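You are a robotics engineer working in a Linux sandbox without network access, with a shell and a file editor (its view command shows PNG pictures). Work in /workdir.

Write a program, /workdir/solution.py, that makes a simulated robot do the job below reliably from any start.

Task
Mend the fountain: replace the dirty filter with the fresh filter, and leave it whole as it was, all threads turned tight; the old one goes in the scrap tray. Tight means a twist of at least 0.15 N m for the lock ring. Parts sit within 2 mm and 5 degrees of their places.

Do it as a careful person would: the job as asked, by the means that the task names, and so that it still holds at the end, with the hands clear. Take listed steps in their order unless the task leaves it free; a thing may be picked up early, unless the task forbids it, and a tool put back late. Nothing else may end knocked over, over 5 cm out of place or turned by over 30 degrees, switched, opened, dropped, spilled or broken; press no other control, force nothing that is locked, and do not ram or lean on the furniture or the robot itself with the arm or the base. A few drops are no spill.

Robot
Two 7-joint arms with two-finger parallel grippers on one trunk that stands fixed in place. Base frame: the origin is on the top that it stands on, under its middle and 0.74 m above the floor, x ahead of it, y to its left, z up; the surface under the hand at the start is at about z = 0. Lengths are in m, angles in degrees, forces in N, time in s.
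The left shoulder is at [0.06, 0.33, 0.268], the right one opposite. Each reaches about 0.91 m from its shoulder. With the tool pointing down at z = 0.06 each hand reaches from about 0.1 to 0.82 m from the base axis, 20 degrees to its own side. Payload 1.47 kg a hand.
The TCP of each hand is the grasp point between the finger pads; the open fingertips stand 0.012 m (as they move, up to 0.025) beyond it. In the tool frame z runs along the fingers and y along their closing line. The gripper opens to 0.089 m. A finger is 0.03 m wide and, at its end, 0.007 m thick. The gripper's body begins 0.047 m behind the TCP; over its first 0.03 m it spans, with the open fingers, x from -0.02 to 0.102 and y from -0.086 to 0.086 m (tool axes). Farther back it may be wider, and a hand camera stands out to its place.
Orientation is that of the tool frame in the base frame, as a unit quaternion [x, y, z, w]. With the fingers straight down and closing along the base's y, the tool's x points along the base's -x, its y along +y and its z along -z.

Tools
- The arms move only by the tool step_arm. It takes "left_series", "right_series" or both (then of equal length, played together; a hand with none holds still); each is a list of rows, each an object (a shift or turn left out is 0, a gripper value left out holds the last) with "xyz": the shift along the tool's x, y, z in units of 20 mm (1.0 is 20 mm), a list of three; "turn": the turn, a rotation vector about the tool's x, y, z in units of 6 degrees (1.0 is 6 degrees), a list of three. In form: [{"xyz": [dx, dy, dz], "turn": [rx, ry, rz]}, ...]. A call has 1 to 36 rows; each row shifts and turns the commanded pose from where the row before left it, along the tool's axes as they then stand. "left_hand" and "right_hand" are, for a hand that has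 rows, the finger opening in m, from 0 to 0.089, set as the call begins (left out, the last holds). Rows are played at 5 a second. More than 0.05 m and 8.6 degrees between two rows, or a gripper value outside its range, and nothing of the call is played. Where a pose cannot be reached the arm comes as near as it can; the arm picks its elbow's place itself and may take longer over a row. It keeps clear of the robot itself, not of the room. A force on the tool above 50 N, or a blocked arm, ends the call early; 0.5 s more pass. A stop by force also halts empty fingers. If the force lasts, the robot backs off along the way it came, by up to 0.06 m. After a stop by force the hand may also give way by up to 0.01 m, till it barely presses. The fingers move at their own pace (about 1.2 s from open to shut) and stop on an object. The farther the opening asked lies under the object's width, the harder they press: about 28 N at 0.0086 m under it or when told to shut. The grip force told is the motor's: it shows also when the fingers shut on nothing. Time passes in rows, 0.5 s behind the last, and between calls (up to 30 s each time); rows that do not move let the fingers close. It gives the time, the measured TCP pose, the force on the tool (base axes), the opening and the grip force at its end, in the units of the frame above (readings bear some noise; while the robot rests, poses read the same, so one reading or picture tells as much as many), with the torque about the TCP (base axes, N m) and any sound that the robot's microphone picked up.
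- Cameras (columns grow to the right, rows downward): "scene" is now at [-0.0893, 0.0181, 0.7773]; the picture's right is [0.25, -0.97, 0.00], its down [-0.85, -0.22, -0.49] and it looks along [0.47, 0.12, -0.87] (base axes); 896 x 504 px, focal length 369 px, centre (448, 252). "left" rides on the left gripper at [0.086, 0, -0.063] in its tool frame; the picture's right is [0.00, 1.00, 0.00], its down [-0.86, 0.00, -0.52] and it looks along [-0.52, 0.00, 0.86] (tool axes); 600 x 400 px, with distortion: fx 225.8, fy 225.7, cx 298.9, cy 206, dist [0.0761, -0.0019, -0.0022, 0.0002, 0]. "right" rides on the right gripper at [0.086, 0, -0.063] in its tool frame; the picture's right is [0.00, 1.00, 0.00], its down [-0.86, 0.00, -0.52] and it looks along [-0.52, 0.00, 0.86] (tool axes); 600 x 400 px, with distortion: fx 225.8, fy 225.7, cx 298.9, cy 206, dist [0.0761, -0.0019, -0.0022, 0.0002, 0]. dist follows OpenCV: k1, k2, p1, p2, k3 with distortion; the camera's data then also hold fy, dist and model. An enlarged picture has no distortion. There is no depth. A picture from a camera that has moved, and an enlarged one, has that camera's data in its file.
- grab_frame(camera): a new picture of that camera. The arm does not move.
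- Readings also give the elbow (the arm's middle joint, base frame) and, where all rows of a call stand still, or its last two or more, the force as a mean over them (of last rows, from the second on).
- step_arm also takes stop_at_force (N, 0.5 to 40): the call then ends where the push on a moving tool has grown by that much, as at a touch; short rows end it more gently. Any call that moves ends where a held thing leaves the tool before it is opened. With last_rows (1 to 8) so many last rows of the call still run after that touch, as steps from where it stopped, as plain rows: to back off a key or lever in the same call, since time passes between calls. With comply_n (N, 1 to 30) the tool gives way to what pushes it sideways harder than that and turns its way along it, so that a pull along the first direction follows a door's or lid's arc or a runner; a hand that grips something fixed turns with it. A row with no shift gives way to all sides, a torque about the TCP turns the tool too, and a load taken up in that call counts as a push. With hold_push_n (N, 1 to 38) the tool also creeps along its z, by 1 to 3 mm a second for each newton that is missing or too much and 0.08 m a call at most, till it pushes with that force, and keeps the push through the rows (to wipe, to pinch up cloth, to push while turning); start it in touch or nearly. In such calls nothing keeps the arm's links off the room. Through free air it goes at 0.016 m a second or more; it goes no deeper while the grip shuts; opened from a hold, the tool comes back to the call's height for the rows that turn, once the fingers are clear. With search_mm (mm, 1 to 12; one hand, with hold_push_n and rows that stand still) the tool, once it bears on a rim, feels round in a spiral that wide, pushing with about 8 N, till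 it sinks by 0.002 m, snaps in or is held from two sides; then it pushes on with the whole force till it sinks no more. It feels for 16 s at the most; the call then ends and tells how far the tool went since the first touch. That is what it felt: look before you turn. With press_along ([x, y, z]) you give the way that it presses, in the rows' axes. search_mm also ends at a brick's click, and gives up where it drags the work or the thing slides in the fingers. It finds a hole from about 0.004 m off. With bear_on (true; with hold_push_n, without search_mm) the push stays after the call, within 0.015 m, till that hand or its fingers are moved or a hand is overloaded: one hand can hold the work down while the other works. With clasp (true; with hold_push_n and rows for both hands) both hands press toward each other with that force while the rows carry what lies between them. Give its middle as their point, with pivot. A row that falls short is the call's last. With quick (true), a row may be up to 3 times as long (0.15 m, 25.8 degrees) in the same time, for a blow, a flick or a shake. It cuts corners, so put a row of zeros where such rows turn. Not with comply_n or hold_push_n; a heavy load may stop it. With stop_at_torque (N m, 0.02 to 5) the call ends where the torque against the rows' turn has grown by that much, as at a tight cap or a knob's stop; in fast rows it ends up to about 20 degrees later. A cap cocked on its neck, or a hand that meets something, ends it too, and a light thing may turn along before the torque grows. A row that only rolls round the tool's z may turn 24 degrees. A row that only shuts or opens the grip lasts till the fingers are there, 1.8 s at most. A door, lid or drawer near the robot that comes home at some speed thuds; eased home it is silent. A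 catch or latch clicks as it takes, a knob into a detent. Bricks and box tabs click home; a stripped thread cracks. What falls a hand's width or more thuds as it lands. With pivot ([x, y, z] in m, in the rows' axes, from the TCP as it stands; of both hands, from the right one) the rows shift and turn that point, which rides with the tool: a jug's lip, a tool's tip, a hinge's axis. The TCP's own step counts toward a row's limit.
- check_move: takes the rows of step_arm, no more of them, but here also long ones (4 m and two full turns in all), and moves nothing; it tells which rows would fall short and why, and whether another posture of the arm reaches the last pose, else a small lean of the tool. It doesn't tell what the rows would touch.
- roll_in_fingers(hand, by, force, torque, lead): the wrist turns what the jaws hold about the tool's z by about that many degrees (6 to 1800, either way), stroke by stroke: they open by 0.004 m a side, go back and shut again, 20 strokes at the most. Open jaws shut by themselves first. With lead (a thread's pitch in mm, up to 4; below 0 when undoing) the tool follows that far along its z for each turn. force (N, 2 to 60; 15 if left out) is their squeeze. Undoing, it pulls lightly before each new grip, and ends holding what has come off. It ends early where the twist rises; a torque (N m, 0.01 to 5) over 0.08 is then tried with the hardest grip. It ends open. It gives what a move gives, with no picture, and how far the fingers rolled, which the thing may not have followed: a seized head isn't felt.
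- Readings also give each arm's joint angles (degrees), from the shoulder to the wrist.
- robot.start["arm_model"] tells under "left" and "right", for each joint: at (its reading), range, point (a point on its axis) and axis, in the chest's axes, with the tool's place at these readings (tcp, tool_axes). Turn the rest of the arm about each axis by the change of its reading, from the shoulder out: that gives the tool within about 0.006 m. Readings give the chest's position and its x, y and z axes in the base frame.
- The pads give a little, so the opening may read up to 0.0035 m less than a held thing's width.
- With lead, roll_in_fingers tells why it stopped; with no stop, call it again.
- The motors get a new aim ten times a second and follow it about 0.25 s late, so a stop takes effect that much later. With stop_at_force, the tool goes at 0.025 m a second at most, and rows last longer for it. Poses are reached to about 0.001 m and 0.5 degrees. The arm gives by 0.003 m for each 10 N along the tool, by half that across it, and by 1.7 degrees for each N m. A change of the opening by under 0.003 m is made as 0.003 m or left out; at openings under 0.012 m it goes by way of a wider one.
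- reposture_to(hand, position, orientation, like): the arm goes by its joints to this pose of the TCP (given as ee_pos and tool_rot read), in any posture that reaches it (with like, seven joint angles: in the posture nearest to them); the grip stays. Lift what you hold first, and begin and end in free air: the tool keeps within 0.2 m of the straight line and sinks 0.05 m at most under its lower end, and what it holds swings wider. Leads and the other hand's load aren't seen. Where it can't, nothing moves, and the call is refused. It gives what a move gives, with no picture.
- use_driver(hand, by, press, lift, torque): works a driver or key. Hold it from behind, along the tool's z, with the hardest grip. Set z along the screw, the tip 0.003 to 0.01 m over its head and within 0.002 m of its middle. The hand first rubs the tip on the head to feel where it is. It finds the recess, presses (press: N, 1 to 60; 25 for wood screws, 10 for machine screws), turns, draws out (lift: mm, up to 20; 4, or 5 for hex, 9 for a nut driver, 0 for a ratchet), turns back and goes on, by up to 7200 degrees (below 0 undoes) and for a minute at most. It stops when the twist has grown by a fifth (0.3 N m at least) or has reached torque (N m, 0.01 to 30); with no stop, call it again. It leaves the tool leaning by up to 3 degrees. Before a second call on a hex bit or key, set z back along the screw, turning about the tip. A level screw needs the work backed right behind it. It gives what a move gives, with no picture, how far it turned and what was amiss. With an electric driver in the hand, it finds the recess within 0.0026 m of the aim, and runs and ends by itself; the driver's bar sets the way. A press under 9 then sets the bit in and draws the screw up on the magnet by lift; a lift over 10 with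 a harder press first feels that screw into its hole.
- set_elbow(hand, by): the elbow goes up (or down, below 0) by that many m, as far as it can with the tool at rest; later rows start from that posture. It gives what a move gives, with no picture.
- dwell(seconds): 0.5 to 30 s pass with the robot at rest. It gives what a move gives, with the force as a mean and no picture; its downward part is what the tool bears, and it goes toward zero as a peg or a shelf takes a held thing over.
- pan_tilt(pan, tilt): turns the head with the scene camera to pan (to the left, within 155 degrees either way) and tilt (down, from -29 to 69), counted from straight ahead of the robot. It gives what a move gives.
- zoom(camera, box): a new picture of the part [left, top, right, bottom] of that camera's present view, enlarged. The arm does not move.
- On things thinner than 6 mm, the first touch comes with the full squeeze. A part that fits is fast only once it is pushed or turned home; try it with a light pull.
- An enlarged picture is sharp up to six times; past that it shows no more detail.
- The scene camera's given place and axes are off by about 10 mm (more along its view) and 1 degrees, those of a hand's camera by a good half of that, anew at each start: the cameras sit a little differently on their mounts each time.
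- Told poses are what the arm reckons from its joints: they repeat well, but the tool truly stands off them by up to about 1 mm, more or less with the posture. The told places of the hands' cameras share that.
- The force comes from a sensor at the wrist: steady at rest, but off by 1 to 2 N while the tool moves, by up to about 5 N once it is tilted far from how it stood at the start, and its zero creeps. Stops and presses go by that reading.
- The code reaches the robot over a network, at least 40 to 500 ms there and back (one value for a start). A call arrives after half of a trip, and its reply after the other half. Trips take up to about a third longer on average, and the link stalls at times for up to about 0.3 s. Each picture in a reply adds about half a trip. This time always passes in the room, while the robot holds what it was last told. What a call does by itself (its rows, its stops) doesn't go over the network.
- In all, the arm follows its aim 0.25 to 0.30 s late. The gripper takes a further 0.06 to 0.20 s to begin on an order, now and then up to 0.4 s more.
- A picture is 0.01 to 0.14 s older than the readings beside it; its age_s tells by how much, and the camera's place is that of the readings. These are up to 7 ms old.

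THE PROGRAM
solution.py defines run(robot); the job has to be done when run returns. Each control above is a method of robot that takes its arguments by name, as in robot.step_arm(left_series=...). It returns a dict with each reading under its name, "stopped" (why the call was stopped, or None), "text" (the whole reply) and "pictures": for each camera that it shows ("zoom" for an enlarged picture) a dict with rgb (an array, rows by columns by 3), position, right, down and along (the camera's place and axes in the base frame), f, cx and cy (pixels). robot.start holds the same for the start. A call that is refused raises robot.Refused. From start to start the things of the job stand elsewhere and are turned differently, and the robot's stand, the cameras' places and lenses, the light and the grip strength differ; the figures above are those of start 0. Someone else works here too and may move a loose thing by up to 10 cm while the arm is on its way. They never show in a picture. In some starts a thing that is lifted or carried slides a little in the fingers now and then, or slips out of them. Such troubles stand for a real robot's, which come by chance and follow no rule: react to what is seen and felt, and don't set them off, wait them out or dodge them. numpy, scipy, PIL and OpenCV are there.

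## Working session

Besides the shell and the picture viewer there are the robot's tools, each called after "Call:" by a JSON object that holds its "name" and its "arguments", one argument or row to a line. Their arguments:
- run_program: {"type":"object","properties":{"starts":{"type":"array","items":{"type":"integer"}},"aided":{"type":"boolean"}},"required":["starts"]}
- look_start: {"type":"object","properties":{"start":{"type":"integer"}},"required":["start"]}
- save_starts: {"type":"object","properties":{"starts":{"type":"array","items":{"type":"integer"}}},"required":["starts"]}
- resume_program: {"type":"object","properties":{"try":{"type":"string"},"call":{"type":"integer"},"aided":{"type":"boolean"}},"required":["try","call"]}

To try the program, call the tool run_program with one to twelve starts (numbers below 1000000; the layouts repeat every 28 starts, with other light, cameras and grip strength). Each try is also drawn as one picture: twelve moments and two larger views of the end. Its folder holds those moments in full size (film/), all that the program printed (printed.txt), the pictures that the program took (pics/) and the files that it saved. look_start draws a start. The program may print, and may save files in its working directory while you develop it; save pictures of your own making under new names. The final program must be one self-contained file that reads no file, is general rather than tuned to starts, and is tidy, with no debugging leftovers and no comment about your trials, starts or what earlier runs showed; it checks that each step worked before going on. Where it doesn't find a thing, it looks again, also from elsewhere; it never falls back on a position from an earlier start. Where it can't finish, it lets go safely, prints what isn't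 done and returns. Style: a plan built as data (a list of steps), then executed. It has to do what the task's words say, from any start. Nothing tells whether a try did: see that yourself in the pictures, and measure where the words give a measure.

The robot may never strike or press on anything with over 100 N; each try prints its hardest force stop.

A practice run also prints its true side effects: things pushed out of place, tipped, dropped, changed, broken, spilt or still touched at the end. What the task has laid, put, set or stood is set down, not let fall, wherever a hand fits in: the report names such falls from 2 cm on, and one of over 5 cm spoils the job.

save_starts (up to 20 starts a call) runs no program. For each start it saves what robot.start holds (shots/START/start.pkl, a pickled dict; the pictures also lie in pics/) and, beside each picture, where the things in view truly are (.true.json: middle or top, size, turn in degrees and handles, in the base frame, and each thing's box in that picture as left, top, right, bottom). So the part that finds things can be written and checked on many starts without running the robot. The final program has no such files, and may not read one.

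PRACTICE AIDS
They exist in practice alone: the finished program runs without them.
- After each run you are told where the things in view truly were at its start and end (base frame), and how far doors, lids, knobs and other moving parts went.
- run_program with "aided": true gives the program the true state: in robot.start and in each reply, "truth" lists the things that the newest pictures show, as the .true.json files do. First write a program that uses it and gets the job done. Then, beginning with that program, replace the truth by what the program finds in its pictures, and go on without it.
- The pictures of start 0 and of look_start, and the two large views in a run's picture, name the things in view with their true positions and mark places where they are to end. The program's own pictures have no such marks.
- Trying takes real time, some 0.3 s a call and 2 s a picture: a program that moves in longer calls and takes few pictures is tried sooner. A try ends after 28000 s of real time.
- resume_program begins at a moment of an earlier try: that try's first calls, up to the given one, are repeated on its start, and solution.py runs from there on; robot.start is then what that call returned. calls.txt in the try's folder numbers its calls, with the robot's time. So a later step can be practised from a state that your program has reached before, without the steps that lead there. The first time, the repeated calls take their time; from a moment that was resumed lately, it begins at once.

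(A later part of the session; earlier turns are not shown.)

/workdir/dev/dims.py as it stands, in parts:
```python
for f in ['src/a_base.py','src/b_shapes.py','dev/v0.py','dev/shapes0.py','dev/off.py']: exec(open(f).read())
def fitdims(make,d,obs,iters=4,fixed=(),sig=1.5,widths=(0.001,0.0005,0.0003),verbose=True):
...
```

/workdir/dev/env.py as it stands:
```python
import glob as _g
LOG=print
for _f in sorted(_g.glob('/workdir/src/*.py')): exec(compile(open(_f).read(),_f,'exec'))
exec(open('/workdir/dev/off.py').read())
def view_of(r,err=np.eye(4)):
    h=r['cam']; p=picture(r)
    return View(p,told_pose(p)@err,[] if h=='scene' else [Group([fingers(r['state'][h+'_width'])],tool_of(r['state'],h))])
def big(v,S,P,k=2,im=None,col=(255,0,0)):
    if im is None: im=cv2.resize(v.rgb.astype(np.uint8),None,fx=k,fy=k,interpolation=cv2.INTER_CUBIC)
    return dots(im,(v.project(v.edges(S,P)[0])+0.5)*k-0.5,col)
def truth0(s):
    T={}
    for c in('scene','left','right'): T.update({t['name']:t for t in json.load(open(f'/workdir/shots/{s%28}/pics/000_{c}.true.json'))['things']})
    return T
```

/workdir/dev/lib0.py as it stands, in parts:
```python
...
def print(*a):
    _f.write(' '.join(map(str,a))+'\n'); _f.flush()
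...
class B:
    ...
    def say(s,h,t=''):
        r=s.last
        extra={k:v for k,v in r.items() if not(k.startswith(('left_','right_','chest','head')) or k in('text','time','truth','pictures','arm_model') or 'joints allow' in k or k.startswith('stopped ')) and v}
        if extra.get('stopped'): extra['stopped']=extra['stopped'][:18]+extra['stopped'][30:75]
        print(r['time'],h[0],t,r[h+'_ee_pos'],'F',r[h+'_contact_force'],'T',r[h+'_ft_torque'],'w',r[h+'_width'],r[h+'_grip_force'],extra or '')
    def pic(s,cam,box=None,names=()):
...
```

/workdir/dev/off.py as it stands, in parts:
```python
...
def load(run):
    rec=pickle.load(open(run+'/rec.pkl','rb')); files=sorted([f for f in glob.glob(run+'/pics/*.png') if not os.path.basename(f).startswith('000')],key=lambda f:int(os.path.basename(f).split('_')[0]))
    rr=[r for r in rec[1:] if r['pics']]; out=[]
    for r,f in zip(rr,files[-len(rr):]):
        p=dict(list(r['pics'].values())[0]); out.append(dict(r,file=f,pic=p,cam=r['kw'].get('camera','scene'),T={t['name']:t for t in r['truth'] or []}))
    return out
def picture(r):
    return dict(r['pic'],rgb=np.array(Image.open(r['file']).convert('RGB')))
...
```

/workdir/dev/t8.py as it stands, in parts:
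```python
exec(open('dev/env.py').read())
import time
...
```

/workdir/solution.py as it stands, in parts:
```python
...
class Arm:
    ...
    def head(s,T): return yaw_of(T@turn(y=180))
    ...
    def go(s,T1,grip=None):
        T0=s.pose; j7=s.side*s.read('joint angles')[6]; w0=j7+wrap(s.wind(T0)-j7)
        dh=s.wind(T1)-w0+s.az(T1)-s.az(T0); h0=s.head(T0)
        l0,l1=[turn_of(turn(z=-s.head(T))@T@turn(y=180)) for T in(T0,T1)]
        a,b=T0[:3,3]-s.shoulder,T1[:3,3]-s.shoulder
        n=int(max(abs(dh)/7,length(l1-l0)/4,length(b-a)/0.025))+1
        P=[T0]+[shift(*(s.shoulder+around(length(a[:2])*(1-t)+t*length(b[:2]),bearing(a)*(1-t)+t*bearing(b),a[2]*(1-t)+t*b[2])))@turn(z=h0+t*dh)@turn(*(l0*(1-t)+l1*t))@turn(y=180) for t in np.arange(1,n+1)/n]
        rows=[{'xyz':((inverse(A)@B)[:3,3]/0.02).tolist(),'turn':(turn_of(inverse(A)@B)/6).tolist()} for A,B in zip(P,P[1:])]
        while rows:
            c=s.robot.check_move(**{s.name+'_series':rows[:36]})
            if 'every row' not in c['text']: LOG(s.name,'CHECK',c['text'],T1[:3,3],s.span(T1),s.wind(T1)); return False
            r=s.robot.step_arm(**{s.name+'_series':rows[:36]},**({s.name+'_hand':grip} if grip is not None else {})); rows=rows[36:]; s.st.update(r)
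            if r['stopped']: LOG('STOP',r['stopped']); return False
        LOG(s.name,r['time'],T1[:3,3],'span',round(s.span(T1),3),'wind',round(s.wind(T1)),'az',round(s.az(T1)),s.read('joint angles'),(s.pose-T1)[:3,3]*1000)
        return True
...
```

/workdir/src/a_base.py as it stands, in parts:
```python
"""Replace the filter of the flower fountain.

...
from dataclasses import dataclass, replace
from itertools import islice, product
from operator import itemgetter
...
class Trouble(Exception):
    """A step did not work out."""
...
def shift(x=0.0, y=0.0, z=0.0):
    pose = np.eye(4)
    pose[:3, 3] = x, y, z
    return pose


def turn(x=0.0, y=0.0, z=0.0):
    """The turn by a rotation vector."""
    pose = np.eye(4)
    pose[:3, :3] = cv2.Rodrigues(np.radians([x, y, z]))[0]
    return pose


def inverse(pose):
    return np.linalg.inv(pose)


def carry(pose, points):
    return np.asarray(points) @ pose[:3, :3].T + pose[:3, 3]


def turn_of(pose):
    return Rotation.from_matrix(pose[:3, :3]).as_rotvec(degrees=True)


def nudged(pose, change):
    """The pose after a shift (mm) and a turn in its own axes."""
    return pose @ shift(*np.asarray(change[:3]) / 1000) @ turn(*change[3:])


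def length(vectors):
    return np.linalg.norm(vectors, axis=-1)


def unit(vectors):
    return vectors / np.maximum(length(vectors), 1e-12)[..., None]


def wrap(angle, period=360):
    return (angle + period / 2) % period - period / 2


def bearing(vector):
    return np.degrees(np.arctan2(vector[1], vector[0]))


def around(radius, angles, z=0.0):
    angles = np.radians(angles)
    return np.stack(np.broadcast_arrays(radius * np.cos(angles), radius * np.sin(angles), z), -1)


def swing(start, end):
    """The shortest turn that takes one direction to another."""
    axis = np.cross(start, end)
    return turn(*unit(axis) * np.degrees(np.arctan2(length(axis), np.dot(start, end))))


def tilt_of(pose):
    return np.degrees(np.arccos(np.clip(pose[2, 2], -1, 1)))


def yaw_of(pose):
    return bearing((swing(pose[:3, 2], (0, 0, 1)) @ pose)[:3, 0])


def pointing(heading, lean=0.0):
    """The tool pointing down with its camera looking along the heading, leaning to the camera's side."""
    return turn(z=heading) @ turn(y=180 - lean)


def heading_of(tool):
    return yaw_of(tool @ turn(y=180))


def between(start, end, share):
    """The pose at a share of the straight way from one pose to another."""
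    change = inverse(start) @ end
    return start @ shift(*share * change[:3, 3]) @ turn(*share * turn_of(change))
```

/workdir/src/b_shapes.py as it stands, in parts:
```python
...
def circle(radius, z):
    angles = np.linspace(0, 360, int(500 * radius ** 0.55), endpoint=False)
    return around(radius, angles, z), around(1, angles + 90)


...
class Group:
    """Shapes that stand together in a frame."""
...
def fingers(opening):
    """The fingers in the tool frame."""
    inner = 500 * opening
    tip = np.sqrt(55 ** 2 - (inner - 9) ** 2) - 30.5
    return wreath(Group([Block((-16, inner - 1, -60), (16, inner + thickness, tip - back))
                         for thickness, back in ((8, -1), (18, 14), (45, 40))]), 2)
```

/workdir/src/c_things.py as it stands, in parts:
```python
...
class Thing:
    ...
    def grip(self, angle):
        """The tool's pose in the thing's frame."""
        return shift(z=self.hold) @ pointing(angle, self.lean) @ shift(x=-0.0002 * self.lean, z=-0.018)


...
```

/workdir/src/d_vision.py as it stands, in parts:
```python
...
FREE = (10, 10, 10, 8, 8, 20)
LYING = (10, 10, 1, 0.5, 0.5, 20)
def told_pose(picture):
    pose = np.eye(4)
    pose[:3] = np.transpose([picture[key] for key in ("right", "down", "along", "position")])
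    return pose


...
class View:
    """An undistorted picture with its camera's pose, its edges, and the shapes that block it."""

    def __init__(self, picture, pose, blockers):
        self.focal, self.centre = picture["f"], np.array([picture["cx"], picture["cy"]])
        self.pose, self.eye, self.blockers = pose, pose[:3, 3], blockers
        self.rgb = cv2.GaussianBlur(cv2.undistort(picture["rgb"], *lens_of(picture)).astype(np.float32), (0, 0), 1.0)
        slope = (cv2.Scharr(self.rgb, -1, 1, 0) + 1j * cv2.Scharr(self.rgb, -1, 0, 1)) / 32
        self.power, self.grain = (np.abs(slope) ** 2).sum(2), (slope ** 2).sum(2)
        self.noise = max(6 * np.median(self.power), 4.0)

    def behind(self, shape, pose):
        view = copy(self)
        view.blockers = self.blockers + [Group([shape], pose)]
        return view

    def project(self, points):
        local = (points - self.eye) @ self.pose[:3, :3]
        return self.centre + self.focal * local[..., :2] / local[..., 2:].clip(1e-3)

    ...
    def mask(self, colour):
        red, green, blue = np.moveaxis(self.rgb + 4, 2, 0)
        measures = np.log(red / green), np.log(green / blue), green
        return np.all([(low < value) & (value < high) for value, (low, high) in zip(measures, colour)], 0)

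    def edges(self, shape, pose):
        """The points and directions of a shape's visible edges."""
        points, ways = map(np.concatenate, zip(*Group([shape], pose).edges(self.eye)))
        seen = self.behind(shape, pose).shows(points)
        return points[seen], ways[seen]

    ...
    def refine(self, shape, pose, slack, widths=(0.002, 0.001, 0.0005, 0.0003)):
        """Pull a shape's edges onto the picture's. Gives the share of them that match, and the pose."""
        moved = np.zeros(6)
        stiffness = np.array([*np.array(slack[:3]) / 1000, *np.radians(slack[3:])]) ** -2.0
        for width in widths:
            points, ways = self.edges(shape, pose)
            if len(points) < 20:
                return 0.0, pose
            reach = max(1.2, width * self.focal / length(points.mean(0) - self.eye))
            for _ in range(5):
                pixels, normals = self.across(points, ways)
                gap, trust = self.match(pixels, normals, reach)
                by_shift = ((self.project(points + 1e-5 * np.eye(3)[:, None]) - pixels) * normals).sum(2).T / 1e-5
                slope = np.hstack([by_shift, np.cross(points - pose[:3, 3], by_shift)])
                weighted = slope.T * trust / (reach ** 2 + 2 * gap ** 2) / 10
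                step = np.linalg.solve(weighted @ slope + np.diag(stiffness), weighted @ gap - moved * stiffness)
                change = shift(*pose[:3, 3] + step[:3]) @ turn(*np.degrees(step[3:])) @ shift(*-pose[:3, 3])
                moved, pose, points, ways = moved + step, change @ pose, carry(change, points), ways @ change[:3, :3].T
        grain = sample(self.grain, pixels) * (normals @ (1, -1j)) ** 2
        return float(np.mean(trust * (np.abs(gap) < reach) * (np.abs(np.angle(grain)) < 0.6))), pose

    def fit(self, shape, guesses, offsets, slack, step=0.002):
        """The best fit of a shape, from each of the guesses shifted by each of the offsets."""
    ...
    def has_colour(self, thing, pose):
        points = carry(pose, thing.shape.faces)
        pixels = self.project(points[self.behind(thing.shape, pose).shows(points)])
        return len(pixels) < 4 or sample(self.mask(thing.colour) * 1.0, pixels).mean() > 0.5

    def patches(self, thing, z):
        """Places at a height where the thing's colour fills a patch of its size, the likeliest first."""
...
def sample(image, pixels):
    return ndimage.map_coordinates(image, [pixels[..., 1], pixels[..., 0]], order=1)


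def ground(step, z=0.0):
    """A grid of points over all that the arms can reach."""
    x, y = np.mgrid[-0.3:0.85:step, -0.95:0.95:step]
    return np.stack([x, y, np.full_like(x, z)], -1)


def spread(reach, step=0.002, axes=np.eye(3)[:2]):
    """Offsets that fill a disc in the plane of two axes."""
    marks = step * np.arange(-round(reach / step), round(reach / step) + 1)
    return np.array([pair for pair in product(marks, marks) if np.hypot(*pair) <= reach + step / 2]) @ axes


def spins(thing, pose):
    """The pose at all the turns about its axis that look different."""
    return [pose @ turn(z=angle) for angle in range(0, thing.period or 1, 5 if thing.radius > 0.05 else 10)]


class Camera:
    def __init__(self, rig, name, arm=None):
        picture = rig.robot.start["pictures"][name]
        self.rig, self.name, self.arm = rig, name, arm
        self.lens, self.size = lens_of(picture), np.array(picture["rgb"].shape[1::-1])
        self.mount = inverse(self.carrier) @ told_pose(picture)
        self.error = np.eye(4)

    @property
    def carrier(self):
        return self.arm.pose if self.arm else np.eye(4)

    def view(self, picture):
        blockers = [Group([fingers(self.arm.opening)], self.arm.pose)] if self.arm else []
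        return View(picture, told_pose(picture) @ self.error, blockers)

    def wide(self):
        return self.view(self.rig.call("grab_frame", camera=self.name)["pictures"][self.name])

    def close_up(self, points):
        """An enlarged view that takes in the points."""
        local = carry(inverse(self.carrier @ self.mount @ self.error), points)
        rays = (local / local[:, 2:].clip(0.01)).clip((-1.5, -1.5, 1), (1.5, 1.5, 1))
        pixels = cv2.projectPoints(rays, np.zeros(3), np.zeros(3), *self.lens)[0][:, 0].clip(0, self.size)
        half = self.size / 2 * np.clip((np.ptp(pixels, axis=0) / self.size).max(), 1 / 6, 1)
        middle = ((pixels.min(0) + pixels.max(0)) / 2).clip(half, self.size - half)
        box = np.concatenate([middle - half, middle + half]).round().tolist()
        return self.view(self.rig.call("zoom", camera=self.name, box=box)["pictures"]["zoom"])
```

View /workdir/dev/m.jpg

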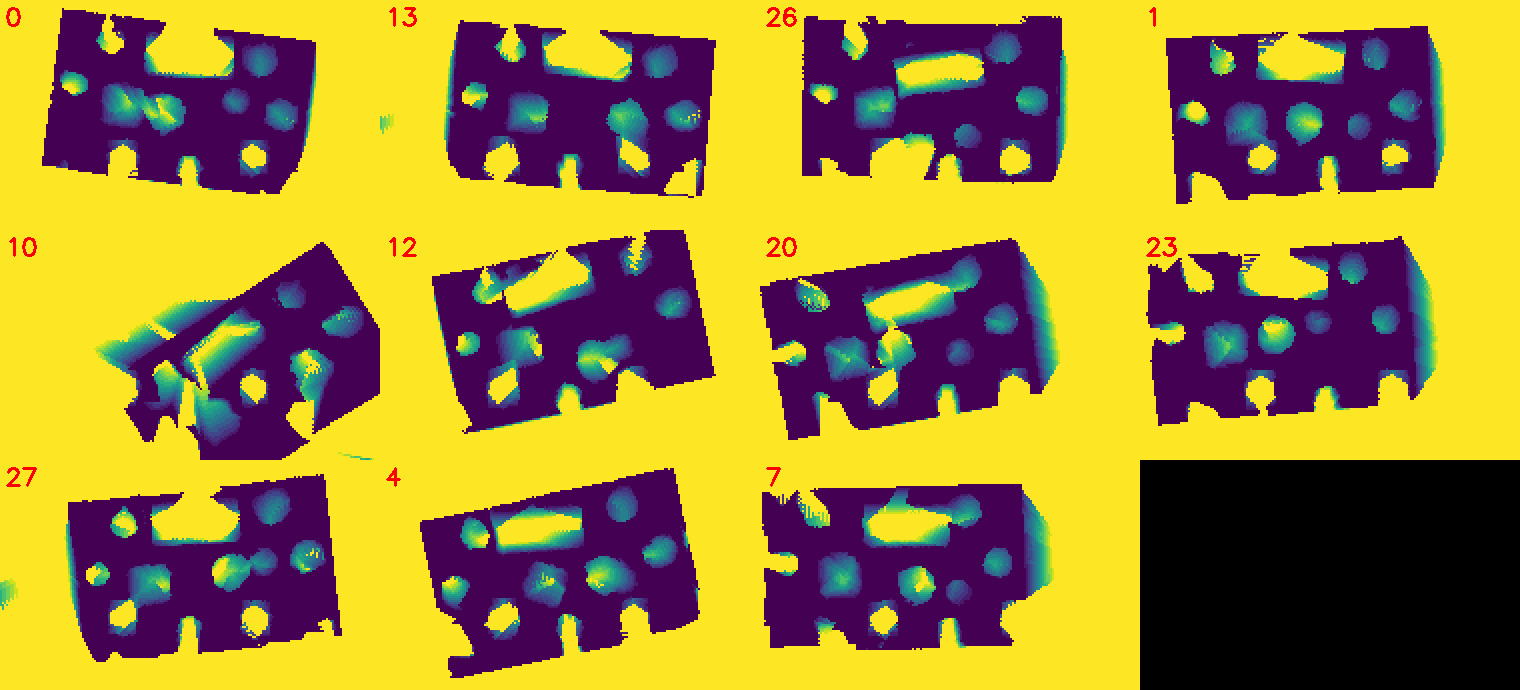

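```bash
cd /workdir && python3 - <<'EOF'
s=open('src/a_base.py').read()
s=s.replace('''def bearing(vector):
    return np.degrees(np.arctan2(vector[1], vector[0]))''','''def bearing(vectors):
    return np.degrees(np.arctan2(vectors[..., 1], vectors[..., 0]))''')
s=s.replace('''def yaw_of(pose):
    return bearing((swing(pose[:3, 2], (0, 0, 1)) @ pose)[:3, 0])''','''def yaw_of(poses):
    return np.degrees(np.arctan2(poses[..., 1, 0] - poses[..., 0, 1], poses[..., 0, 0] + poses[..., 1, 1]))


def upright(pose):
    return shift(*pose[:3, 3]) @ turn(z=yaw_of(pose))


def apart(first, second):
    """The level distance between poses."""
    return length((first - second)[..., :2, 3])''')
s=s.replace('''def heading_of(tool):
    return yaw_of(tool @ turn(y=180))


def between(start, end, share):
    """The pose at a share of the straight way from one pose to another."""
    change = inverse(start) @ end
    return start @ shift(*share * change[:3, 3]) @ turn(*share * turn_of(change))
''','''def heading_of(tools):
    return yaw_of(tools @ turn(y=180))


def about(point, change):
    """The same turn, but about a point."""
    return shift(*point) @ change @ shift(*-point)


def strides(poses, pace, degrees=7.0):
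    """Poses at most a pace apart along straight ways through the given ones, without the first."""
    path = []
    for start, end in zip(poses, poses[1:]):
        change = inverse(start) @ end
        way, twist = change[:3, 3], turn_of(change)
        count = int(max(length(way) / pace, length(twist) / degrees)) + 1
        path += [start @ shift(*way * share) @ turn(*twist * share) for share in np.arange(1, count + 1) / count]
    return path
''')
open('src/a_base.py','w').write(s)
s=open('src/d_vision.py').read()
s=s.replace('''    def __init__(self, picture, pose, blockers):
        self.focal, self.centre = picture["f"], np.array([picture["cx"], picture["cy"]])
        self.pose, self.eye, self.blockers = pose, pose[:3, 3], blockers
''','''    def __init__(self, picture, camera, blockers):
        self.focal, self.centre = picture["f"], np.array([picture["cx"], picture["cy"]])
        self.told, self.camera, self.blockers = told_pose(picture), camera, blockers
''')
s=s.replace('''    def behind(self''','''    @property
    def pose(self):
        return self.told @ self.camera.error

    @property
    def eye(self):
        return self.pose[:3, 3]

    def behind(self''')
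s=s.replace("View(picture, told_pose(picture) @ self.error, blockers)","View(picture, self, blockers)")
s=s.replace("shift(*pose[:3, 3] + step[:3]) @ turn(*np.degrees(step[3:])) @ shift(*-pose[:3, 3])","shift(*step[:3]) @ about(pose[:3, 3], turn(*np.degrees(step[3:])))")
s=s.replace('''    def edges(self, shape, pose):''','''    def bare_table(self):
        """The pixels in wide, plain stretches of wood."""
        wood = ndimage.binary_erosion(ndimage.binary_closing(self.mask(WOOD)), iterations=2)
        wood &= ~ndimage.maximum_filter(ndimage.binary_opening(self.mask(CLAY), iterations=2), 15)
        stretch = ndimage.label(ndimage.binary_erosion(wood & (self.power < (0.065 * self.rgb[..., 1]) ** 2)))[0]
        wide = (stretch > 0) & (np.bincount(stretch.ravel())[stretch] > 1000)
        return wood & ndimage.binary_closing(wide, iterations=5)

    def edges(self, shape, pose):''')
open('src/d_vision.py','w').write(s)
s=open('dev/env.py').read()
s=s.replace("View(p,told_pose(p)@err,","View(p,type('C',(),dict(error=err,name=h))(),")
open('dev/env.py','w').write(s)
EOF
cat > src/e_room.py <<'EOF'


# ---------------------------------------------------------------- the room

SHOULDER = np.array([0.06, 0.33, 0.268])
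ROBOT_PILLARS = [(0.0, 0.0, 0.055, 0.8), (0.06, 0.33, 0.06, 0.45), (0.06, -0.33, 0.06, 0.45)]
TALLEST = 0.28
LEVEL = 0.02


class Room:
    """Where the things of the job are, and how high everything else on the table may reach."""

    def __init__(self):
        self.table = 0.0
        self.poses = {}
        self.stack = {thing: shift(z=thing.seat) for thing in STACK}
        self.cells = ground(0.01)
        self.heights = np.full(self.cells.shape[:2], TALLEST)
        self.distances = None

    def pose_of(self, thing):
        return self.poses[BASIN] @ self.stack[thing] if thing in self.stack else self.poses.get(thing)

    def fountain(self, things=None):
        """The shape of the parts that are on the post, in the basin's frame."""
        base = POST if DISH in self.stack else BASIN.shape
        return Group([base] + [Group([thing.shape], seat) for thing, seat in self.stack.items()
                               if things is None or thing in things])

    def carve(self, view):
        """Nothing stands where a view sees through to the bare table."""
        bare = view.bare_table() * 1.0
        for z in np.arange(0, TALLEST, LEVEL):
            clear = sample(bare, view.project(self.cells + (0, 0, self.table + z))) > 0.9
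            self.heights[clear] = self.heights[clear].clip(max=z)
        self.distances = None

    def explain(self, thing):
        """Take a thing that has been found out of the unknown heights."""
        self.heights[length(self.cells[..., :2] - self.poses[thing][:2, 3]) < thing.radius + 0.035] = 0
        self.distances = None

    def pillars(self):
        """The known things as upright cylinders: x, y, radius and top."""
        for thing in [*self.poses, *self.stack] if BASIN in self.poses else []:
            x, y, top = carry(self.pose_of(thing), (0, 0, thing.height))
            yield thing, (x, y, thing.radius, top)
            if thing is BASIN:
                yield thing, (x, y, 0.012, self.table + POST_TIP)

    def gaps(self, points, ignored=()):
        """How far points are from all that stands on the table."""
        if self.distances is None:
            free = np.arange(0.0, 0.5, LEVEL) > np.where(self.heights > 0, self.heights + 0.001, -1)[..., None]
            self.distances = ndimage.distance_transform_edt(free, sampling=(0.01, 0.01, LEVEL))
        index = (points - self.cells[0, 0] - (0, 0, self.table)) / (0.01, 0.01, LEVEL)
        gaps = ndimage.map_coordinates(self.distances, np.moveaxis(index, -1, 0), order=1, mode="nearest")
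        for x, y, radius, top in ROBOT_PILLARS + [pillar for thing, pillar in self.pillars() if thing not in ignored]:
            beside, above = length(points[..., :2] - (x, y)) - radius, points[..., 2] - top
            gaps = np.minimum(gaps, np.where((beside > 0) & (above > 0), np.hypot(beside, above),
                                             np.maximum(beside, above)))
        return gaps

    def under(self, pose):
        """The things that a pose lies in or over."""
        return [thing for thing, (x, y, radius, _) in self.pillars() if length(pose[:2, 3] - (x, y)) < radius]

    def spots(self, thing):
        """Free places on the table for a thing, each with its cost and the turns allowed there."""
        cells = self.cells[::3, ::3].reshape(-1, 3) + (0, 0, self.table)
        spare = self.gaps(cells, [thing]) - thing.radius
        costs = 3 * length(cells[:, :2] - self.poses[BASIN][:2, 3]) + crowding(spare, 0.07)
        return [(costs[index], shift(*cells[index]), 0) for index in np.argsort(costs)[:60] if spare[index] > 0.01]


def crowding(gaps, wish):
    """A cost that grows as gaps get narrower than wished."""
    return np.where(gaps > 0, 3 * (1 - gaps / wish).clip(0) ** 2, np.inf)
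EOF
cat > src/f_arm.py <<'EOF'


# ---------------------------------------------------------------- the arms

WIDE_OPEN = 0.089
SHUT_TIP = 0.025
WRIST = 0.247


class Rig:
    """The robot with its newest readings and all that it has heard."""

    def __init__(self, robot):
        self.robot, self.readings, self.heard = robot, dict(robot.start), ""

    def call(self, control, **arguments):
        try:
            reply = getattr(self.robot, control)(**arguments)
        except self.robot.Refused as refusal:
            raise Trouble(f"the robot refused {control}: {refusal}") from refusal
        self.readings.update(reply)
        self.heard += str(reply.get("heard") or "")
        return reply


class Arm:
    def __init__(self, rig, room, name, side):
        self.rig, self.room, self.name, self.side = rig, room, name, side
        self.shoulder = SHOULDER * (1, side, 1)
        self.aim = self.pose
        self.camera = Camera(rig, name, self)
        self.load = None        # the thing in the fingers
        self.grip = None        # the tool's pose in that thing's frame
        self.other = None

    def read(self, reading):
        return np.array(self.rig.readings[f"{self.name}_{reading}"])

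    @property
    def pose(self):
        pose = shift(*self.read("ee_pos"))
        pose[:3, :3] = Rotation.from_quat(self.read("tool_rot")).as_matrix()
        return pose

    @property
    def opening(self):
        return float(self.read("width"))

    @property
    def load_pose(self):
        return self.pose @ inverse(self.grip)

    def wrists(self, tools):
        return tools[..., :3, 3] - WRIST * tools[..., :3, 2] - self.shoulder

    def winds(self, tools):
        """About how far the last joint is turned."""
        return wrap(heading_of(tools) - bearing(self.wrists(tools)) - 180)

    def strain(self, tools):
        """A cost that grows as the arm gets stretched, folded or wound up."""
        wrists = self.wrists(tools)
        stretch = np.abs(np.hypot(length(wrists[..., :2]) - 0.076, wrists[..., 2]) - 0.40) / 0.24
        wind = np.abs(self.winds(tools)) / 165
        possible = (stretch < 1) & (wind < 1) & (length(wrists[..., :2]) > 0.13)
        return np.where(possible, 2 * stretch ** 6 + 2 * wind ** 6 + 0.2 * wind ** 2, np.inf)

    def balls(self, tools, opening):
        """The centres and radii of balls that make up the hand and its load."""
        half = opening / 2
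        balls = [(0, 0, -0.115, 0.05), (0, 0, -0.18, 0.055), (0, 0, -WRIST, 0.06),
                 (0.05, 0, -0.085, 0.03), (0.092, 0, -0.075, 0.028)]
        for side in (1, -1):
            balls += [(0, side * half, 0.012, 0.016), (0, side * (half + 0.012), -0.02, 0.02),
                      (0, side * (half + 0.02), -0.06, 0.026)]
        if self.load:
            balls += [(*point, 0.006) for point in carry(inverse(self.grip), self.load.shape.faces * (1, 1, 0))]
        balls = np.array(balls)
        return np.einsum("...ij,nj->...ni", tools[..., :3, :3], balls[:, :3]) + tools[..., None, :3, 3], balls[:, 3]

    def clearance(self, tools, opening, ignored=()):
        centres, radii = self.balls(tools, opening)
        return (self.room.gaps(centres, ignored) - radii).min(-1)

    def room_from_other(self, tools, opening, other_tool):
        centres, radii = self.balls(tools, opening)
        other_centres, other_radii = self.other.balls(other_tool, self.other.opening)
        return (length(centres[..., None, :] - other_centres) - radii[:, None] - other_radii).min((-1, -2))

    def arc(self, start, goal, height, wind=0.0):
        """A way round the shoulder, not below a height, that keeps the last joint within its range."""
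        def polar(tool, near):
            out = tool[:3, 3] - self.shoulder
            heading = bearing(self.wrists(tool)) + 180 + near + wrap(self.winds(tool) - near)
            lean = turn_of(turn(z=-heading) @ tool @ turn(y=180))
            return np.array([length(out[:2]), bearing(out), tool[2, 3], heading, *lean])

        first, last = polar(start, wind), polar(goal, 0.0)
        count = int(max(abs(last[1] - first[1]) / 20, abs(last[3] - first[3]) / 45)) + 2
        return [shift(*self.shoulder[:2]) @ shift(*around(radius, angle, max(z, height))) @ turn(z=heading)
                @ turn(*lean) @ turn(y=180) for radius, angle, z, heading, *lean in np.linspace(first, last, count)]

    def routes(self, goal, opening):
        """The free ways to a pose, the best first."""
        routes = []
        for height in (0.0, 0.13, 0.17, 0.21, 0.25, 0.30, 0.35):
            route = self.arc(self.aim, goal, height, self.side * self.read("joint angles")[6]) + [goal]
            tools = np.array([self.aim] + strides([self.aim] + route, 0.015))
            gaps = np.minimum(self.clearance(tools, opening), self.room_from_other(tools, opening, self.other.pose))
            allowance = max(0.0, 0.02 - min(gaps[0], gaps[-1]))
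            routes.append((height + crowding(gaps.min() + allowance, 0.03), route))
        return [route for cost, route in sorted(routes, key=first_of) if cost < np.inf]

    def rows(self, poses):
        changes = [inverse(start) @ end for start, end in zip([self.aim] + poses, poses)]
        return {f"{self.name}_series": [{"xyz": (change[:3, 3] / 0.02).tolist(),
                                         "turn": (turn_of(change) / 6).tolist()} for change in changes]}

    def can_follow(self, poses):
        text = self.rig.call("check_move", **self.rows(poses))["text"]
        if "every row is in reach" not in text: LOG("  check", self.name, poses[-1][:3, 3], round(heading_of(poses[-1])), len(poses), text[:260])  #DEV
        return "every row is in reach" in text

    def call(self, control, **arguments):
        """Run a control that moves the arm, and notice when the load is gone."""
        reply = self.rig.call(control, **arguments)
        self.aim = self.pose
        if self.load and self.opening < self.load.width - 0.006:
            lost, self.load = self.load, None
            raise Trouble(f"the {lost.name} slipped out of the fingers")
        return reply

    def play(self, path, opening=None, **options):
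        """Follow a path of short strides. Tells whether a touch stopped it."""
        if opening is not None:
            options[f"{self.name}_hand"] = opening
        for first in range(0, len(path), 36):
            part = path[first:first + 36]
            reply = self.call("step_arm", **self.rows(part), **options)
            if reply["stopped"] or "out of reach" in reply["text"]:
                return True
            if "hold_push_n" not in options:
                self.aim = part[-1]
        return False

    def move(self, poses, opening=None, pace=0.028):
        """Go through poses in free air."""
        if self.play(strides([self.aim] + poses, pace), opening) or length((self.pose - self.aim)[:3, 3]) > 0.012:
            self.aim = self.pose
            raise Trouble(f"the {self.name} arm did not get through")
        off = inverse(self.aim) @ self.pose
        self.aim = nudged(self.aim, [*500 * off[:3, 3], *turn_of(off) / 2])

    def travel(self, goal, opening=None, then=()):
        """Go to a pose by a free way, if one leads there and on through further poses. Tells whether it did."""
        for route in self.routes(goal, self.opening if opening is None else opening)[:3]:
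            if self.can_follow(route + list(then)):
                self.move(route, opening)
                return True
        return False

    def settle(self, goal):
        """Go to a nearby pose as exactly as the arm can."""
        for _ in range(3):
            self.move([goal], pace=0.008)
            if apart(self.pose, goal) < 0.0007:
                return

    def feel(self, goal, beyond=0.0, force=4.0):
        """Go straight to a pose, slowly at the end, and so much farther. Tells whether it touched something."""
        way = (goal - self.aim)[:3, 3]
        near, end = shift(*-min(0.004, length(way)) * unit(way)) @ goal, shift(*beyond * unit(way)) @ goal
        return self.play(strides([self.aim, near], 0.005, 2.0) + strides([near, end], 0.0012), stop_at_force=force)

    def set_fingers(self, opening):
        self.play([self.aim], opening)

    def lookout(self, angle=50):
        """A pose high beside the shoulder from which the camera looks down on the table."""
        return shift(*self.shoulder + around(0.36, self.side * angle, 0.13)) @ pointing(self.side * angle + 180, -25)

    def stand_by(self, angle=50):
        goal = self.lookout(angle)
        if not np.allclose(self.aim, goal, atol=0.03) and not self.travel(goal):
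            raise Trouble(f"the {self.name} arm finds no way to the side")
EOF
cat > src/g_job.py <<'EOF'


# ---------------------------------------------------------------- the job

SURE = 0.55


def outline(pose, radius, *heights):
    return carry(pose, np.concatenate([circle(radius, z)[0] for z in heights]))


class Job:
    def __init__(self, robot):
        self.rig, self.room = Rig(robot), Room()
        left, right = self.arms = Arm(self.rig, self.room, "left", 1), Arm(self.rig, self.room, "right", -1)
        left.other, right.other = right, left
        self.head = Camera(self.rig, "scene")
        self.overviews, self.sightings = [], []

    # Looking

    def look_round(self):
        """Wide views of the table from the head and from both hands."""
        for arm in self.arms:
            arm.stand_by()
        yield self.head.wide()
        for arm in self.arms:
            for angle in (50, 0, -50):
                if angle == 50 or arm.travel(arm.lookout(angle)):
                    yield arm.camera.wide()
            arm.stand_by()

    def survey(self):
        self.overviews = []
        for view in self.look_round():
            self.overviews.append(view)
            self.room.carve(view)
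            if BASIN not in self.room.poses:
                self.spot_fountain(view)
        if BASIN not in self.room.poses:
            raise Trouble("the fountain is not to be seen")

    def spot_fountain(self, wide):
        """Find the whole fountain by its petals."""
        flower = Group([PETALS.shape, Group([CAP.shape], shift(z=CAP.seat - PETALS.seat))])
        for spot in islice(wide.patches(PETALS, PETALS.seat), 2):
            view = wide.camera.close_up(outline(shift(*spot), 0.11, -0.07, 0.0))
            top = view.fit(flower, spins(PETALS, shift(*spot)), spread(0.024), LYING)[1]
            guesses = [top @ turn(*around(tilt, angle)) @ shift(z=-PETALS.seat)
                       for tilt, count in ((0, 1), (5, 6), (10, 12), (14, 18)) for angle in range(0, 360, 360 // count)]
            if self.sight(view, guesses, spread(0.006)):
                self.room.explain(BASIN)
                return

    def sight(self, view, guesses, offsets):
        """Fit the whole fountain in a view, and work out from all such views where it and the cameras truly are."""
        quality, pose = view.fit(self.room.fountain([DISH, RING, PETALS, CAP]), guesses, offsets, FREE, 0.003)
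        LOG("  sight", view.camera.name, round(quality, 2), pose[:3, 3], round(tilt_of(pose), 1))  #DEV
        if quality < SURE:
            return False
        self.sightings.append((view, inverse(view.pose) @ pose))
        cameras = [self.head] + [arm.camera for arm in self.arms]
        marks = np.vstack([around(0.07, np.arange(0, 360, 90), 0.08), around(0.03, np.arange(0, 360, 120), 0.15)])

        def misfit(changes):
            errors = dict(zip(cameras, changes[6:].reshape(3, 6)))
            rays = [unit(carry(inverse(nudged(view.told, errors[view.camera])) @ nudged(pose, changes[:6]), marks))
                    - unit(carry(seen, marks)) for view, seen in self.sightings]
            return np.concatenate([np.ravel(rays) / 0.002, changes[6:] / np.tile([7, 7, 12, 0.6, 0.6, 0.6], 3)])

        changes = least_squares(misfit, np.zeros(24)).x.reshape(4, 6)
        for camera, change in zip(cameras, changes[1:]):
            camera.error = nudged(np.eye(4), change)
        self.room.poses[BASIN] = nudged(pose, changes[0])
        self.changes = changes  #DEV
        return True

    def calibrate(self):
        """Look at the fountain with each hand from sides that differ as much as can be."""
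        for arm in self.arms:
            arm.other.stand_by()
            middle = shift(*carry(self.room.poses[BASIN], (0, 0, 0.11)))
            tools = np.array([middle @ pointing(heading, lean) @ shift(z=-0.14)
                              for heading in range(0, 360, 20) for lean in (-25, 0, 25)])
            costs = arm.strain(tools) + crowding(arm.clearance(tools, WIDE_OPEN), 0.03)
            novelty, count = np.full(len(tools), 2.0), 0
            while count < 4 and costs.min() < np.inf:
                best = np.argmax(novelty - costs)
                costs[best] = np.inf
                if arm.travel(tools[best], WIDE_OPEN):
                    view = arm.camera.close_up(self.fountain_outline(0.02))
                    self.room.carve(view)
                    offsets = np.vstack([spread(0.03, 0.003) + (0, 0, z) for z in np.linspace(-0.024, 0.024, 7)])
                    count += self.sight(view, [self.room.poses[BASIN]], offsets)
                    changes = (tools - tools[best])[:, :3, :3]
                    novelty = np.minimum(novelty, length(changes[:, :, 1]) + 2 * length(changes[:, 2]))
        if len(self.sightings) < 4:
            raise Trouble("the fountain could not be seen from enough sides")
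        pose = self.room.poses[BASIN]
        self.room.table = outline(pose, BASIN_FOOT, 0.0)[:, 2].min()
        self.room.explain(BASIN)
        LOG("  calibrated", self.changes[1:].round(1), "table", self.room.table); CMP(BASIN, pose)  #DEV

    def fountain_outline(self, margin):
        pose = self.room.poses[BASIN]
        return np.vstack([outline(pose, BASIN.radius + margin, 0.08), outline(pose, 0.02 + margin, 0.17)])

    def spot(self, view, thing):
        """The best fit of a thing lying anywhere on the table in a view."""
        view = view.behind(Group([BASIN.shape, self.room.fountain()]), self.room.poses[BASIN])
        fits = [view.fit(thing.shape, spins(thing, shift(*spot[:2], self.room.table)), spread(0.02, 0.003), LYING, 0.003)
                for spot in islice(view.patches(thing, self.room.table + thing.height / 2), 4)]
        return max([fit for fit in fits if view.has_colour(thing, fit[1])], key=first_of, default=(0.0, None))

    def find(self, thing):
        quality, pose = max((self.spot(view, thing) for view in self.overviews), key=first_of)
        LOG("  find", thing.name, round(quality, 2))  #DEV
        if quality < SURE:
            self.search(thing)
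        else:
            self.room.poses[thing] = pose
        self.room.explain(thing)
        CMP(thing, self.room.poses[thing])  #DEV

    def search(self, thing, arm=None):
        """Look for a thing from one place after another."""
        self.room.poses.pop(thing, None)
        for wide in chain([arm.camera.wide()] if arm else [], self.look_round()):
            quality, pose = self.spot(wide, thing)
            LOG("  search", thing.name, wide.camera.name, round(quality, 2))  #DEV
            if quality > 0.3 and self.measure(wide.camera, thing, pose):
                return
        raise Trouble(f"the {thing.name} is not to be seen")

    def measure(self, camera, thing, guess):
        """Fit a thing that lies near a guessed pose. Tells whether it is there."""
        view = camera.close_up(outline(guess, thing.radius + 0.02, 0.0, thing.height))
        view = view.behind(Group([BASIN.shape, self.room.fountain()]), self.room.poses[BASIN])
        quality, pose = view.fit(thing.shape, spins(thing, guess), spread(0.016), LYING)
        LOG("  measure", thing.name, round(quality, 2), view.has_colour(thing, pose)); CMP(thing, pose)  #DEV
        if quality < SURE or not view.has_colour(thing, pose):
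            return False
        self.room.poses[thing] = shift(z=guess[2, 3] - pose[2, 3]) @ upright(pose)
        return True

    def measure_fountain(self, view):
        quality, pose = view.fit(self.room.fountain(), [self.room.poses[BASIN]], spread(0.016), LYING)
        LOG("  fountain", round(quality, 2)); CMP(BASIN, pose)  #DEV
        if quality < SURE:
            raise Trouble("the fountain is not where it was")
        self.room.poses[BASIN] = shift(*carry(pose, (0, 0, 0.12))) @ turn(z=yaw_of(pose)) @ shift(z=-0.12)

    def measure_on_post(self, arm, thing):
        """Where the fountain stands, and how its top part sits on it."""
        view = arm.camera.close_up(self.fountain_outline(0.005))
        self.measure_fountain(view)
        basin = self.room.poses[BASIN]
        view = view.behind(self.room.fountain(set(self.room.stack) - {thing}), basin)
        quality, pose = view.fit(thing.shape, spins(thing, self.room.pose_of(thing)), spread(0.002), (0.7, 0.7, 3, 2, 2, 20))
        LOG("  on post", thing.name, round(quality, 2), view.has_colour(thing, pose), ((inverse(basin) @ pose)[:3, 3] * 1000 - (0, 0, thing.seat * 1000)).round(1), round(tilt_of(pose), 1)); CMP(thing, pose)  #DEV
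        if quality < 0.4 or not view.has_colour(thing, pose):
            raise Trouble(f"the {thing.name} is not on the post")
        self.room.stack[thing] = shift(z=thing.seat) @ turn(z=yaw_of(inverse(basin) @ pose))
        return inverse(basin) @ pose

    def measure_load(self, arm, also=np.zeros((0, 3))):
        """See how the thing sits in the fingers. Gives the view past it."""
        thing, guess = arm.load, arm.load_pose
        view = arm.camera.close_up(np.vstack([outline(guess, thing.radius + 0.012, 0.0, thing.height), also]))
        quality, pose = view.fit(thing.shape, [guess], spread(0.008, axes=arm.pose[:3, ::2].T), (2, 2, 2, 4, 4, 4))
        change = inverse(arm.pose) @ pose @ inverse(guess) @ arm.pose  #DEV
        LOG("  load", arm.name, thing.name, round(quality, 2), ((inverse(arm.pose) @ (pose - guess))[:3, 3] * 1000).round(1), turn_of(change).round(1)); CMP(thing, pose)  #DEV
        if quality > 0.4:
            arm.grip = inverse(pose) @ arm.pose
        return view.behind(thing.shape, arm.load_pose)

    # Choosing how to hold and where to put

    def rise(self, thing, pose):
        """The lift that takes a thing clear of where it is."""
        if BASIN in self.room.under(pose):
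            return shift(z=self.room.table + POST_TIP + 0.025 - pose[2, 3])
        return shift(z=0.045 + 0.7 * thing.radius)

    def effort(self, arm, thing, pose, tools):
        """The costs of tool poses at which the hand has a thing at about a pose."""
        hovers, opening = self.rise(thing, pose) @ tools, thing.width + GAPE
        ignored = [thing] + self.room.under(pose)
        gaps = np.minimum(arm.clearance(tools, opening, ignored), arm.clearance(hovers, opening, ignored))
        return np.maximum(arm.strain(tools), arm.strain(hovers)) + crowding(gaps, 0.04)

    def placings(self, arm, thing, grip, places):
        """The poses in which an arm can put down a thing, each with its cost, the easiest first."""
        options = []
        for cost, pose, period in places:
            poses = pose @ TURNS[::max(1, period // 15)]
            options += zip(cost + self.effort(arm, thing, pose, poses @ grip), poses)
        return sorted([option for option in options if option[0] < np.inf], key=first_of)

    def holds(self, thing, places):
        """The arms and grips with which a thing can be taken to one of the places, the easiest first."""
        pose, options = self.room.pose_of(thing), []
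        grips, kinds = TURNS @ thing.grip(0), max(1, places[0][2] // 15)
        for arm in self.arms:
            ends = [(self.placings(arm, thing, grip, places) or [(np.inf, None)])[0][0] for grip in grips[:kinds]]
            costs = self.effort(arm, thing, pose, pose @ grips) + np.resize(ends, len(grips))
            options += [(cost + 0.3 * apart(arm.aim, pose), arm, grip) for cost, grip in zip(costs, grips)]
        LOG("  holds", thing.name, [(arm.name[0], round(float(cost), 1), round(heading_of(pose @ grip))) for cost, arm, grip in sorted(options, key=first_of)[:1]], sum(o[0] < np.inf for o in options))  #DEV
        return [(arm, pose @ grip) for cost, arm, grip in sorted(options, key=first_of) if cost < np.inf]

    def parking(self, thing):
        """Free places for a thing that leave the best one for the dish."""
        if thing is DISH or DISH not in self.room.stack:
            return self.room.spots(thing)
        kept = min((option for arm in self.arms for option in self.placings(arm, DISH, DISH.grip(0), self.room.spots(DISH))[:1]),
                   key=first_of, default=(0, shift(x=9.0)))[1]
        return [spot for spot in self.room.spots(thing) if apart(spot[1], kept) > DISH.radius + thing.radius + 0.03]

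    def seat(self, thing):
        return [(0.0, self.room.poses[BASIN] @ shift(z=thing.seat), thing.period)]

    def in_tray(self):
        return [(0.0, self.room.poses[TRAY] @ shift(z=TRAY_FLOOR), 0)]

    # Handling

    def reach_for(self, thing, places):
        """Bring an open hand over a thing and look at it. Gives the arm and the tool pose that holds the thing."""
        for _ in range(4):
            if self.room.pose_of(thing) is None:
                self.search(thing)
            guess = self.room.pose_of(thing)
            for arm, tool in self.holds(thing, places):
                arm.other.stand_by()
                if arm.travel(self.rise(thing, guess) @ tool, thing.width + GAPE, then=[tool]):
                    break
            else:
                raise Trouble(f"no hand can get at the {thing.name}")
            if thing in self.room.stack:
                self.measure_on_post(arm, thing)
            elif not self.measure(arm.camera, thing, guess):
                self.search(thing, arm)
                continue
            pose = self.room.pose_of(thing)
            return arm, pose @ thing.grip(heading_of(tool) - yaw_of(pose))
        raise Trouble(f"the {thing.name} does not stay where it is seen")

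    def seize(self, arm, thing, tool):
        arm.settle(shift(z=arm.aim[2, 3] - tool[2, 3]) @ tool)
        if arm.feel(tool, force=5.0) and arm.pose[2, 3] > tool[2, 3] + 0.003:
            raise Trouble(f"something is in the way of the {thing.name}")
        if apart(arm.pose, tool) > 0.001:
            arm.settle(tool)
        arm.set_fingers(0.0)
        LOG("  seized", arm.opening, ((arm.pose - tool)[:3, 3] * 1000).round(1), arm.read("contact_force"))  #DEV
        if abs(arm.opening - thing.width) > 0.004:
            raise Trouble(f"the fingers missed the {thing.name}")
        arm.load, arm.grip = thing, inverse(self.room.pose_of(thing)) @ arm.pose

    def pick_up(self, thing, places):
        """Take a thing from the post or the table, with a hand that can bring it to one of the places."""
        for arm in self.arms:
            if arm.load is thing:
                return arm
        arm, tool = self.reach_for(thing, places)
        top = (self.rise(thing, self.room.pose_of(thing)) @ tool)[2, 3]
        if thing is CAP and CAP in self.room.stack:
            self.pull_cap(arm, tool)
        else:
            self.seize(arm, thing, tool)
        if thing is RING and RING in self.room.stack:
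            self.unscrew(arm)
        if arm.feel(shift(z=top - arm.aim[2, 3]) @ arm.aim, force=11.0):
            raise Trouble(f"the {thing.name} does not come free")
        self.room.stack.pop(thing, None)
        self.room.poses.pop(thing, None)
        arm.other.stand_by()
        return arm

    def hold_down(self, helper, beside):
        """Press the dish down with shut fingertips, clear of the other hand at a tool pose."""
        basin = self.room.poses[BASIN]
        tools = np.array([basin @ turn(z=angle) @ shift(-0.057, 0, DISH_FLOOR) @ turn(y=-lean) @ pointing(roll)
                          @ shift(z=-SHUT_TIP) for angle in range(0, 360, 15) for lean in (35, 45)
                          for roll in (0, 90, -90, 180) if (lean, roll) != (45, 0)])
        ignored = [BASIN, DISH]
        gaps = np.minimum(helper.clearance(tools, 0.0, ignored) + 0.02, helper.room_from_other(tools, 0.0, beside))
        costs = helper.strain(tools) + crowding(gaps, 0.05)
        costs += 0.5 * length(unit(tools[:, :2, 3] - basin[:2, 3]) + unit(helper.other.shoulder[:2] - basin[:2, 3]))
        for cost, tool in sorted(zip(costs, tools), key=first_of)[:20]:
            if cost < np.inf and helper.travel(shift(z=0.02) @ tool @ shift(z=-0.05), 0.0, then=[tool]):
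                break
        else:
            raise Trouble("the other hand cannot get at the dish to hold it down")
        LOG("  helper", round(float(cost), 2), round(heading_of(tool)), tool[:3, 2], helper.read("joint angles"))  #DEV
        clear = helper.aim
        if helper.feel(shift(z=0.012) @ tool) or not helper.feel(tool, beyond=0.008):
            raise Trouble("the dish is not felt where it is seen")
        helper.play([helper.aim] * 8, hold_push_n=24, bear_on=True, press_along=(-tool[2, :3]).tolist())
        return clear

    def pull_cap(self, arm, tool):
        helper = arm.other
        clear = self.hold_down(helper, tool)
        self.measure_on_post(arm, CAP)
        self.seize(arm, CAP, shift(*(self.room.pose_of(CAP) - tool)[:2, 3]) @ tool)
        if arm.play(strides([arm.aim, shift(z=0.033) @ arm.aim], 0.0015)) or arm.read("contact_force")[2] < -6:
            raise Trouble("the nozzle cap does not come off")
        helper.play(strides([helper.aim, shift(z=0.02) @ helper.aim], 0.005))
        helper.aim = helper.pose
        helper.move([clear])

    def unscrew(self, arm):
        for _ in range(5):
            stopped = arm.call("roll_in_fingers", hand=arm.name, by=-720, lead=-PITCH)["stopped"]
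            if "come off" in str(stopped):
                arm.set_fingers(0.0)
                return
        raise Trouble("the lock ring does not come off")

    def bring(self, arm, places):
        """Carry the load to above the easiest of the places. Gives the pose that it is to have there."""
        for _, pose in self.placings(arm, arm.load, arm.grip, places)[:20]:
            if arm.travel(self.rise(arm.load, pose) @ pose @ arm.grip, then=[pose @ arm.grip]):
                return pose
        raise Trouble(f"no way is free for the {arm.load.name}")

    def let_go(self, arm):
        thing, pose, arm.load = arm.load, arm.load_pose, None
        arm.set_fingers(thing.width + GAPE)
        arm.move([self.rise(thing, pose) @ arm.aim], pace=0.012)

    def set_down(self, arm, pose):
        thing = arm.load
        arm.move([shift(z=0.03) @ pose @ arm.grip], pace=0.012)
        touched = arm.feel(pose @ arm.grip, beyond=0.008, force=3.0)
        LOG("  set down", touched, ((arm.load_pose - pose)[:3, 3] * 1000).round(1), pose[:3, 3])  #DEV
        if not touched or arm.load_pose[2, 3] > pose[2, 3] + 0.006:
            raise Trouble(f"the {thing.name} does not come to rest where it should")
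        self.let_go(arm)
        if not self.measure(arm.camera, thing, pose):
            raise Trouble(f"the {thing.name} is not seen where it was put")

    def take_off(self, thing):
        if thing not in self.room.stack and all(arm.load is not thing for arm in self.arms):
            return self.search(thing)
        arm = self.pick_up(thing, self.parking(thing))
        pose = self.bring(arm, self.parking(thing))
        self.measure_load(arm)
        self.set_down(arm, pose)

    def scrap(self, thing):
        arm = self.pick_up(thing, self.in_tray())
        pose = self.bring(arm, self.in_tray())
        self.measure_load(arm)
        self.set_down(arm, pose)

    def put_on(self, thing):
        """String a thing on the post, down to its seat."""
        arm = self.pick_up(thing, self.seat(thing))
        seat = inverse(self.room.poses[BASIN]) @ self.bring(arm, self.seat(thing))
        view = self.measure_load(arm, self.fountain_outline(0.0))
        if thing is not DISH:
            self.measure_fountain(view)
        pose = self.room.poses[BASIN] @ seat
        arm.settle(shift(z=POST_TIP + 0.006 - thing.seat) @ pose @ arm.grip)
        rest = pose[2, 3] + {RING: 0.006, CAP: 0.002}.get(thing, 0.0)
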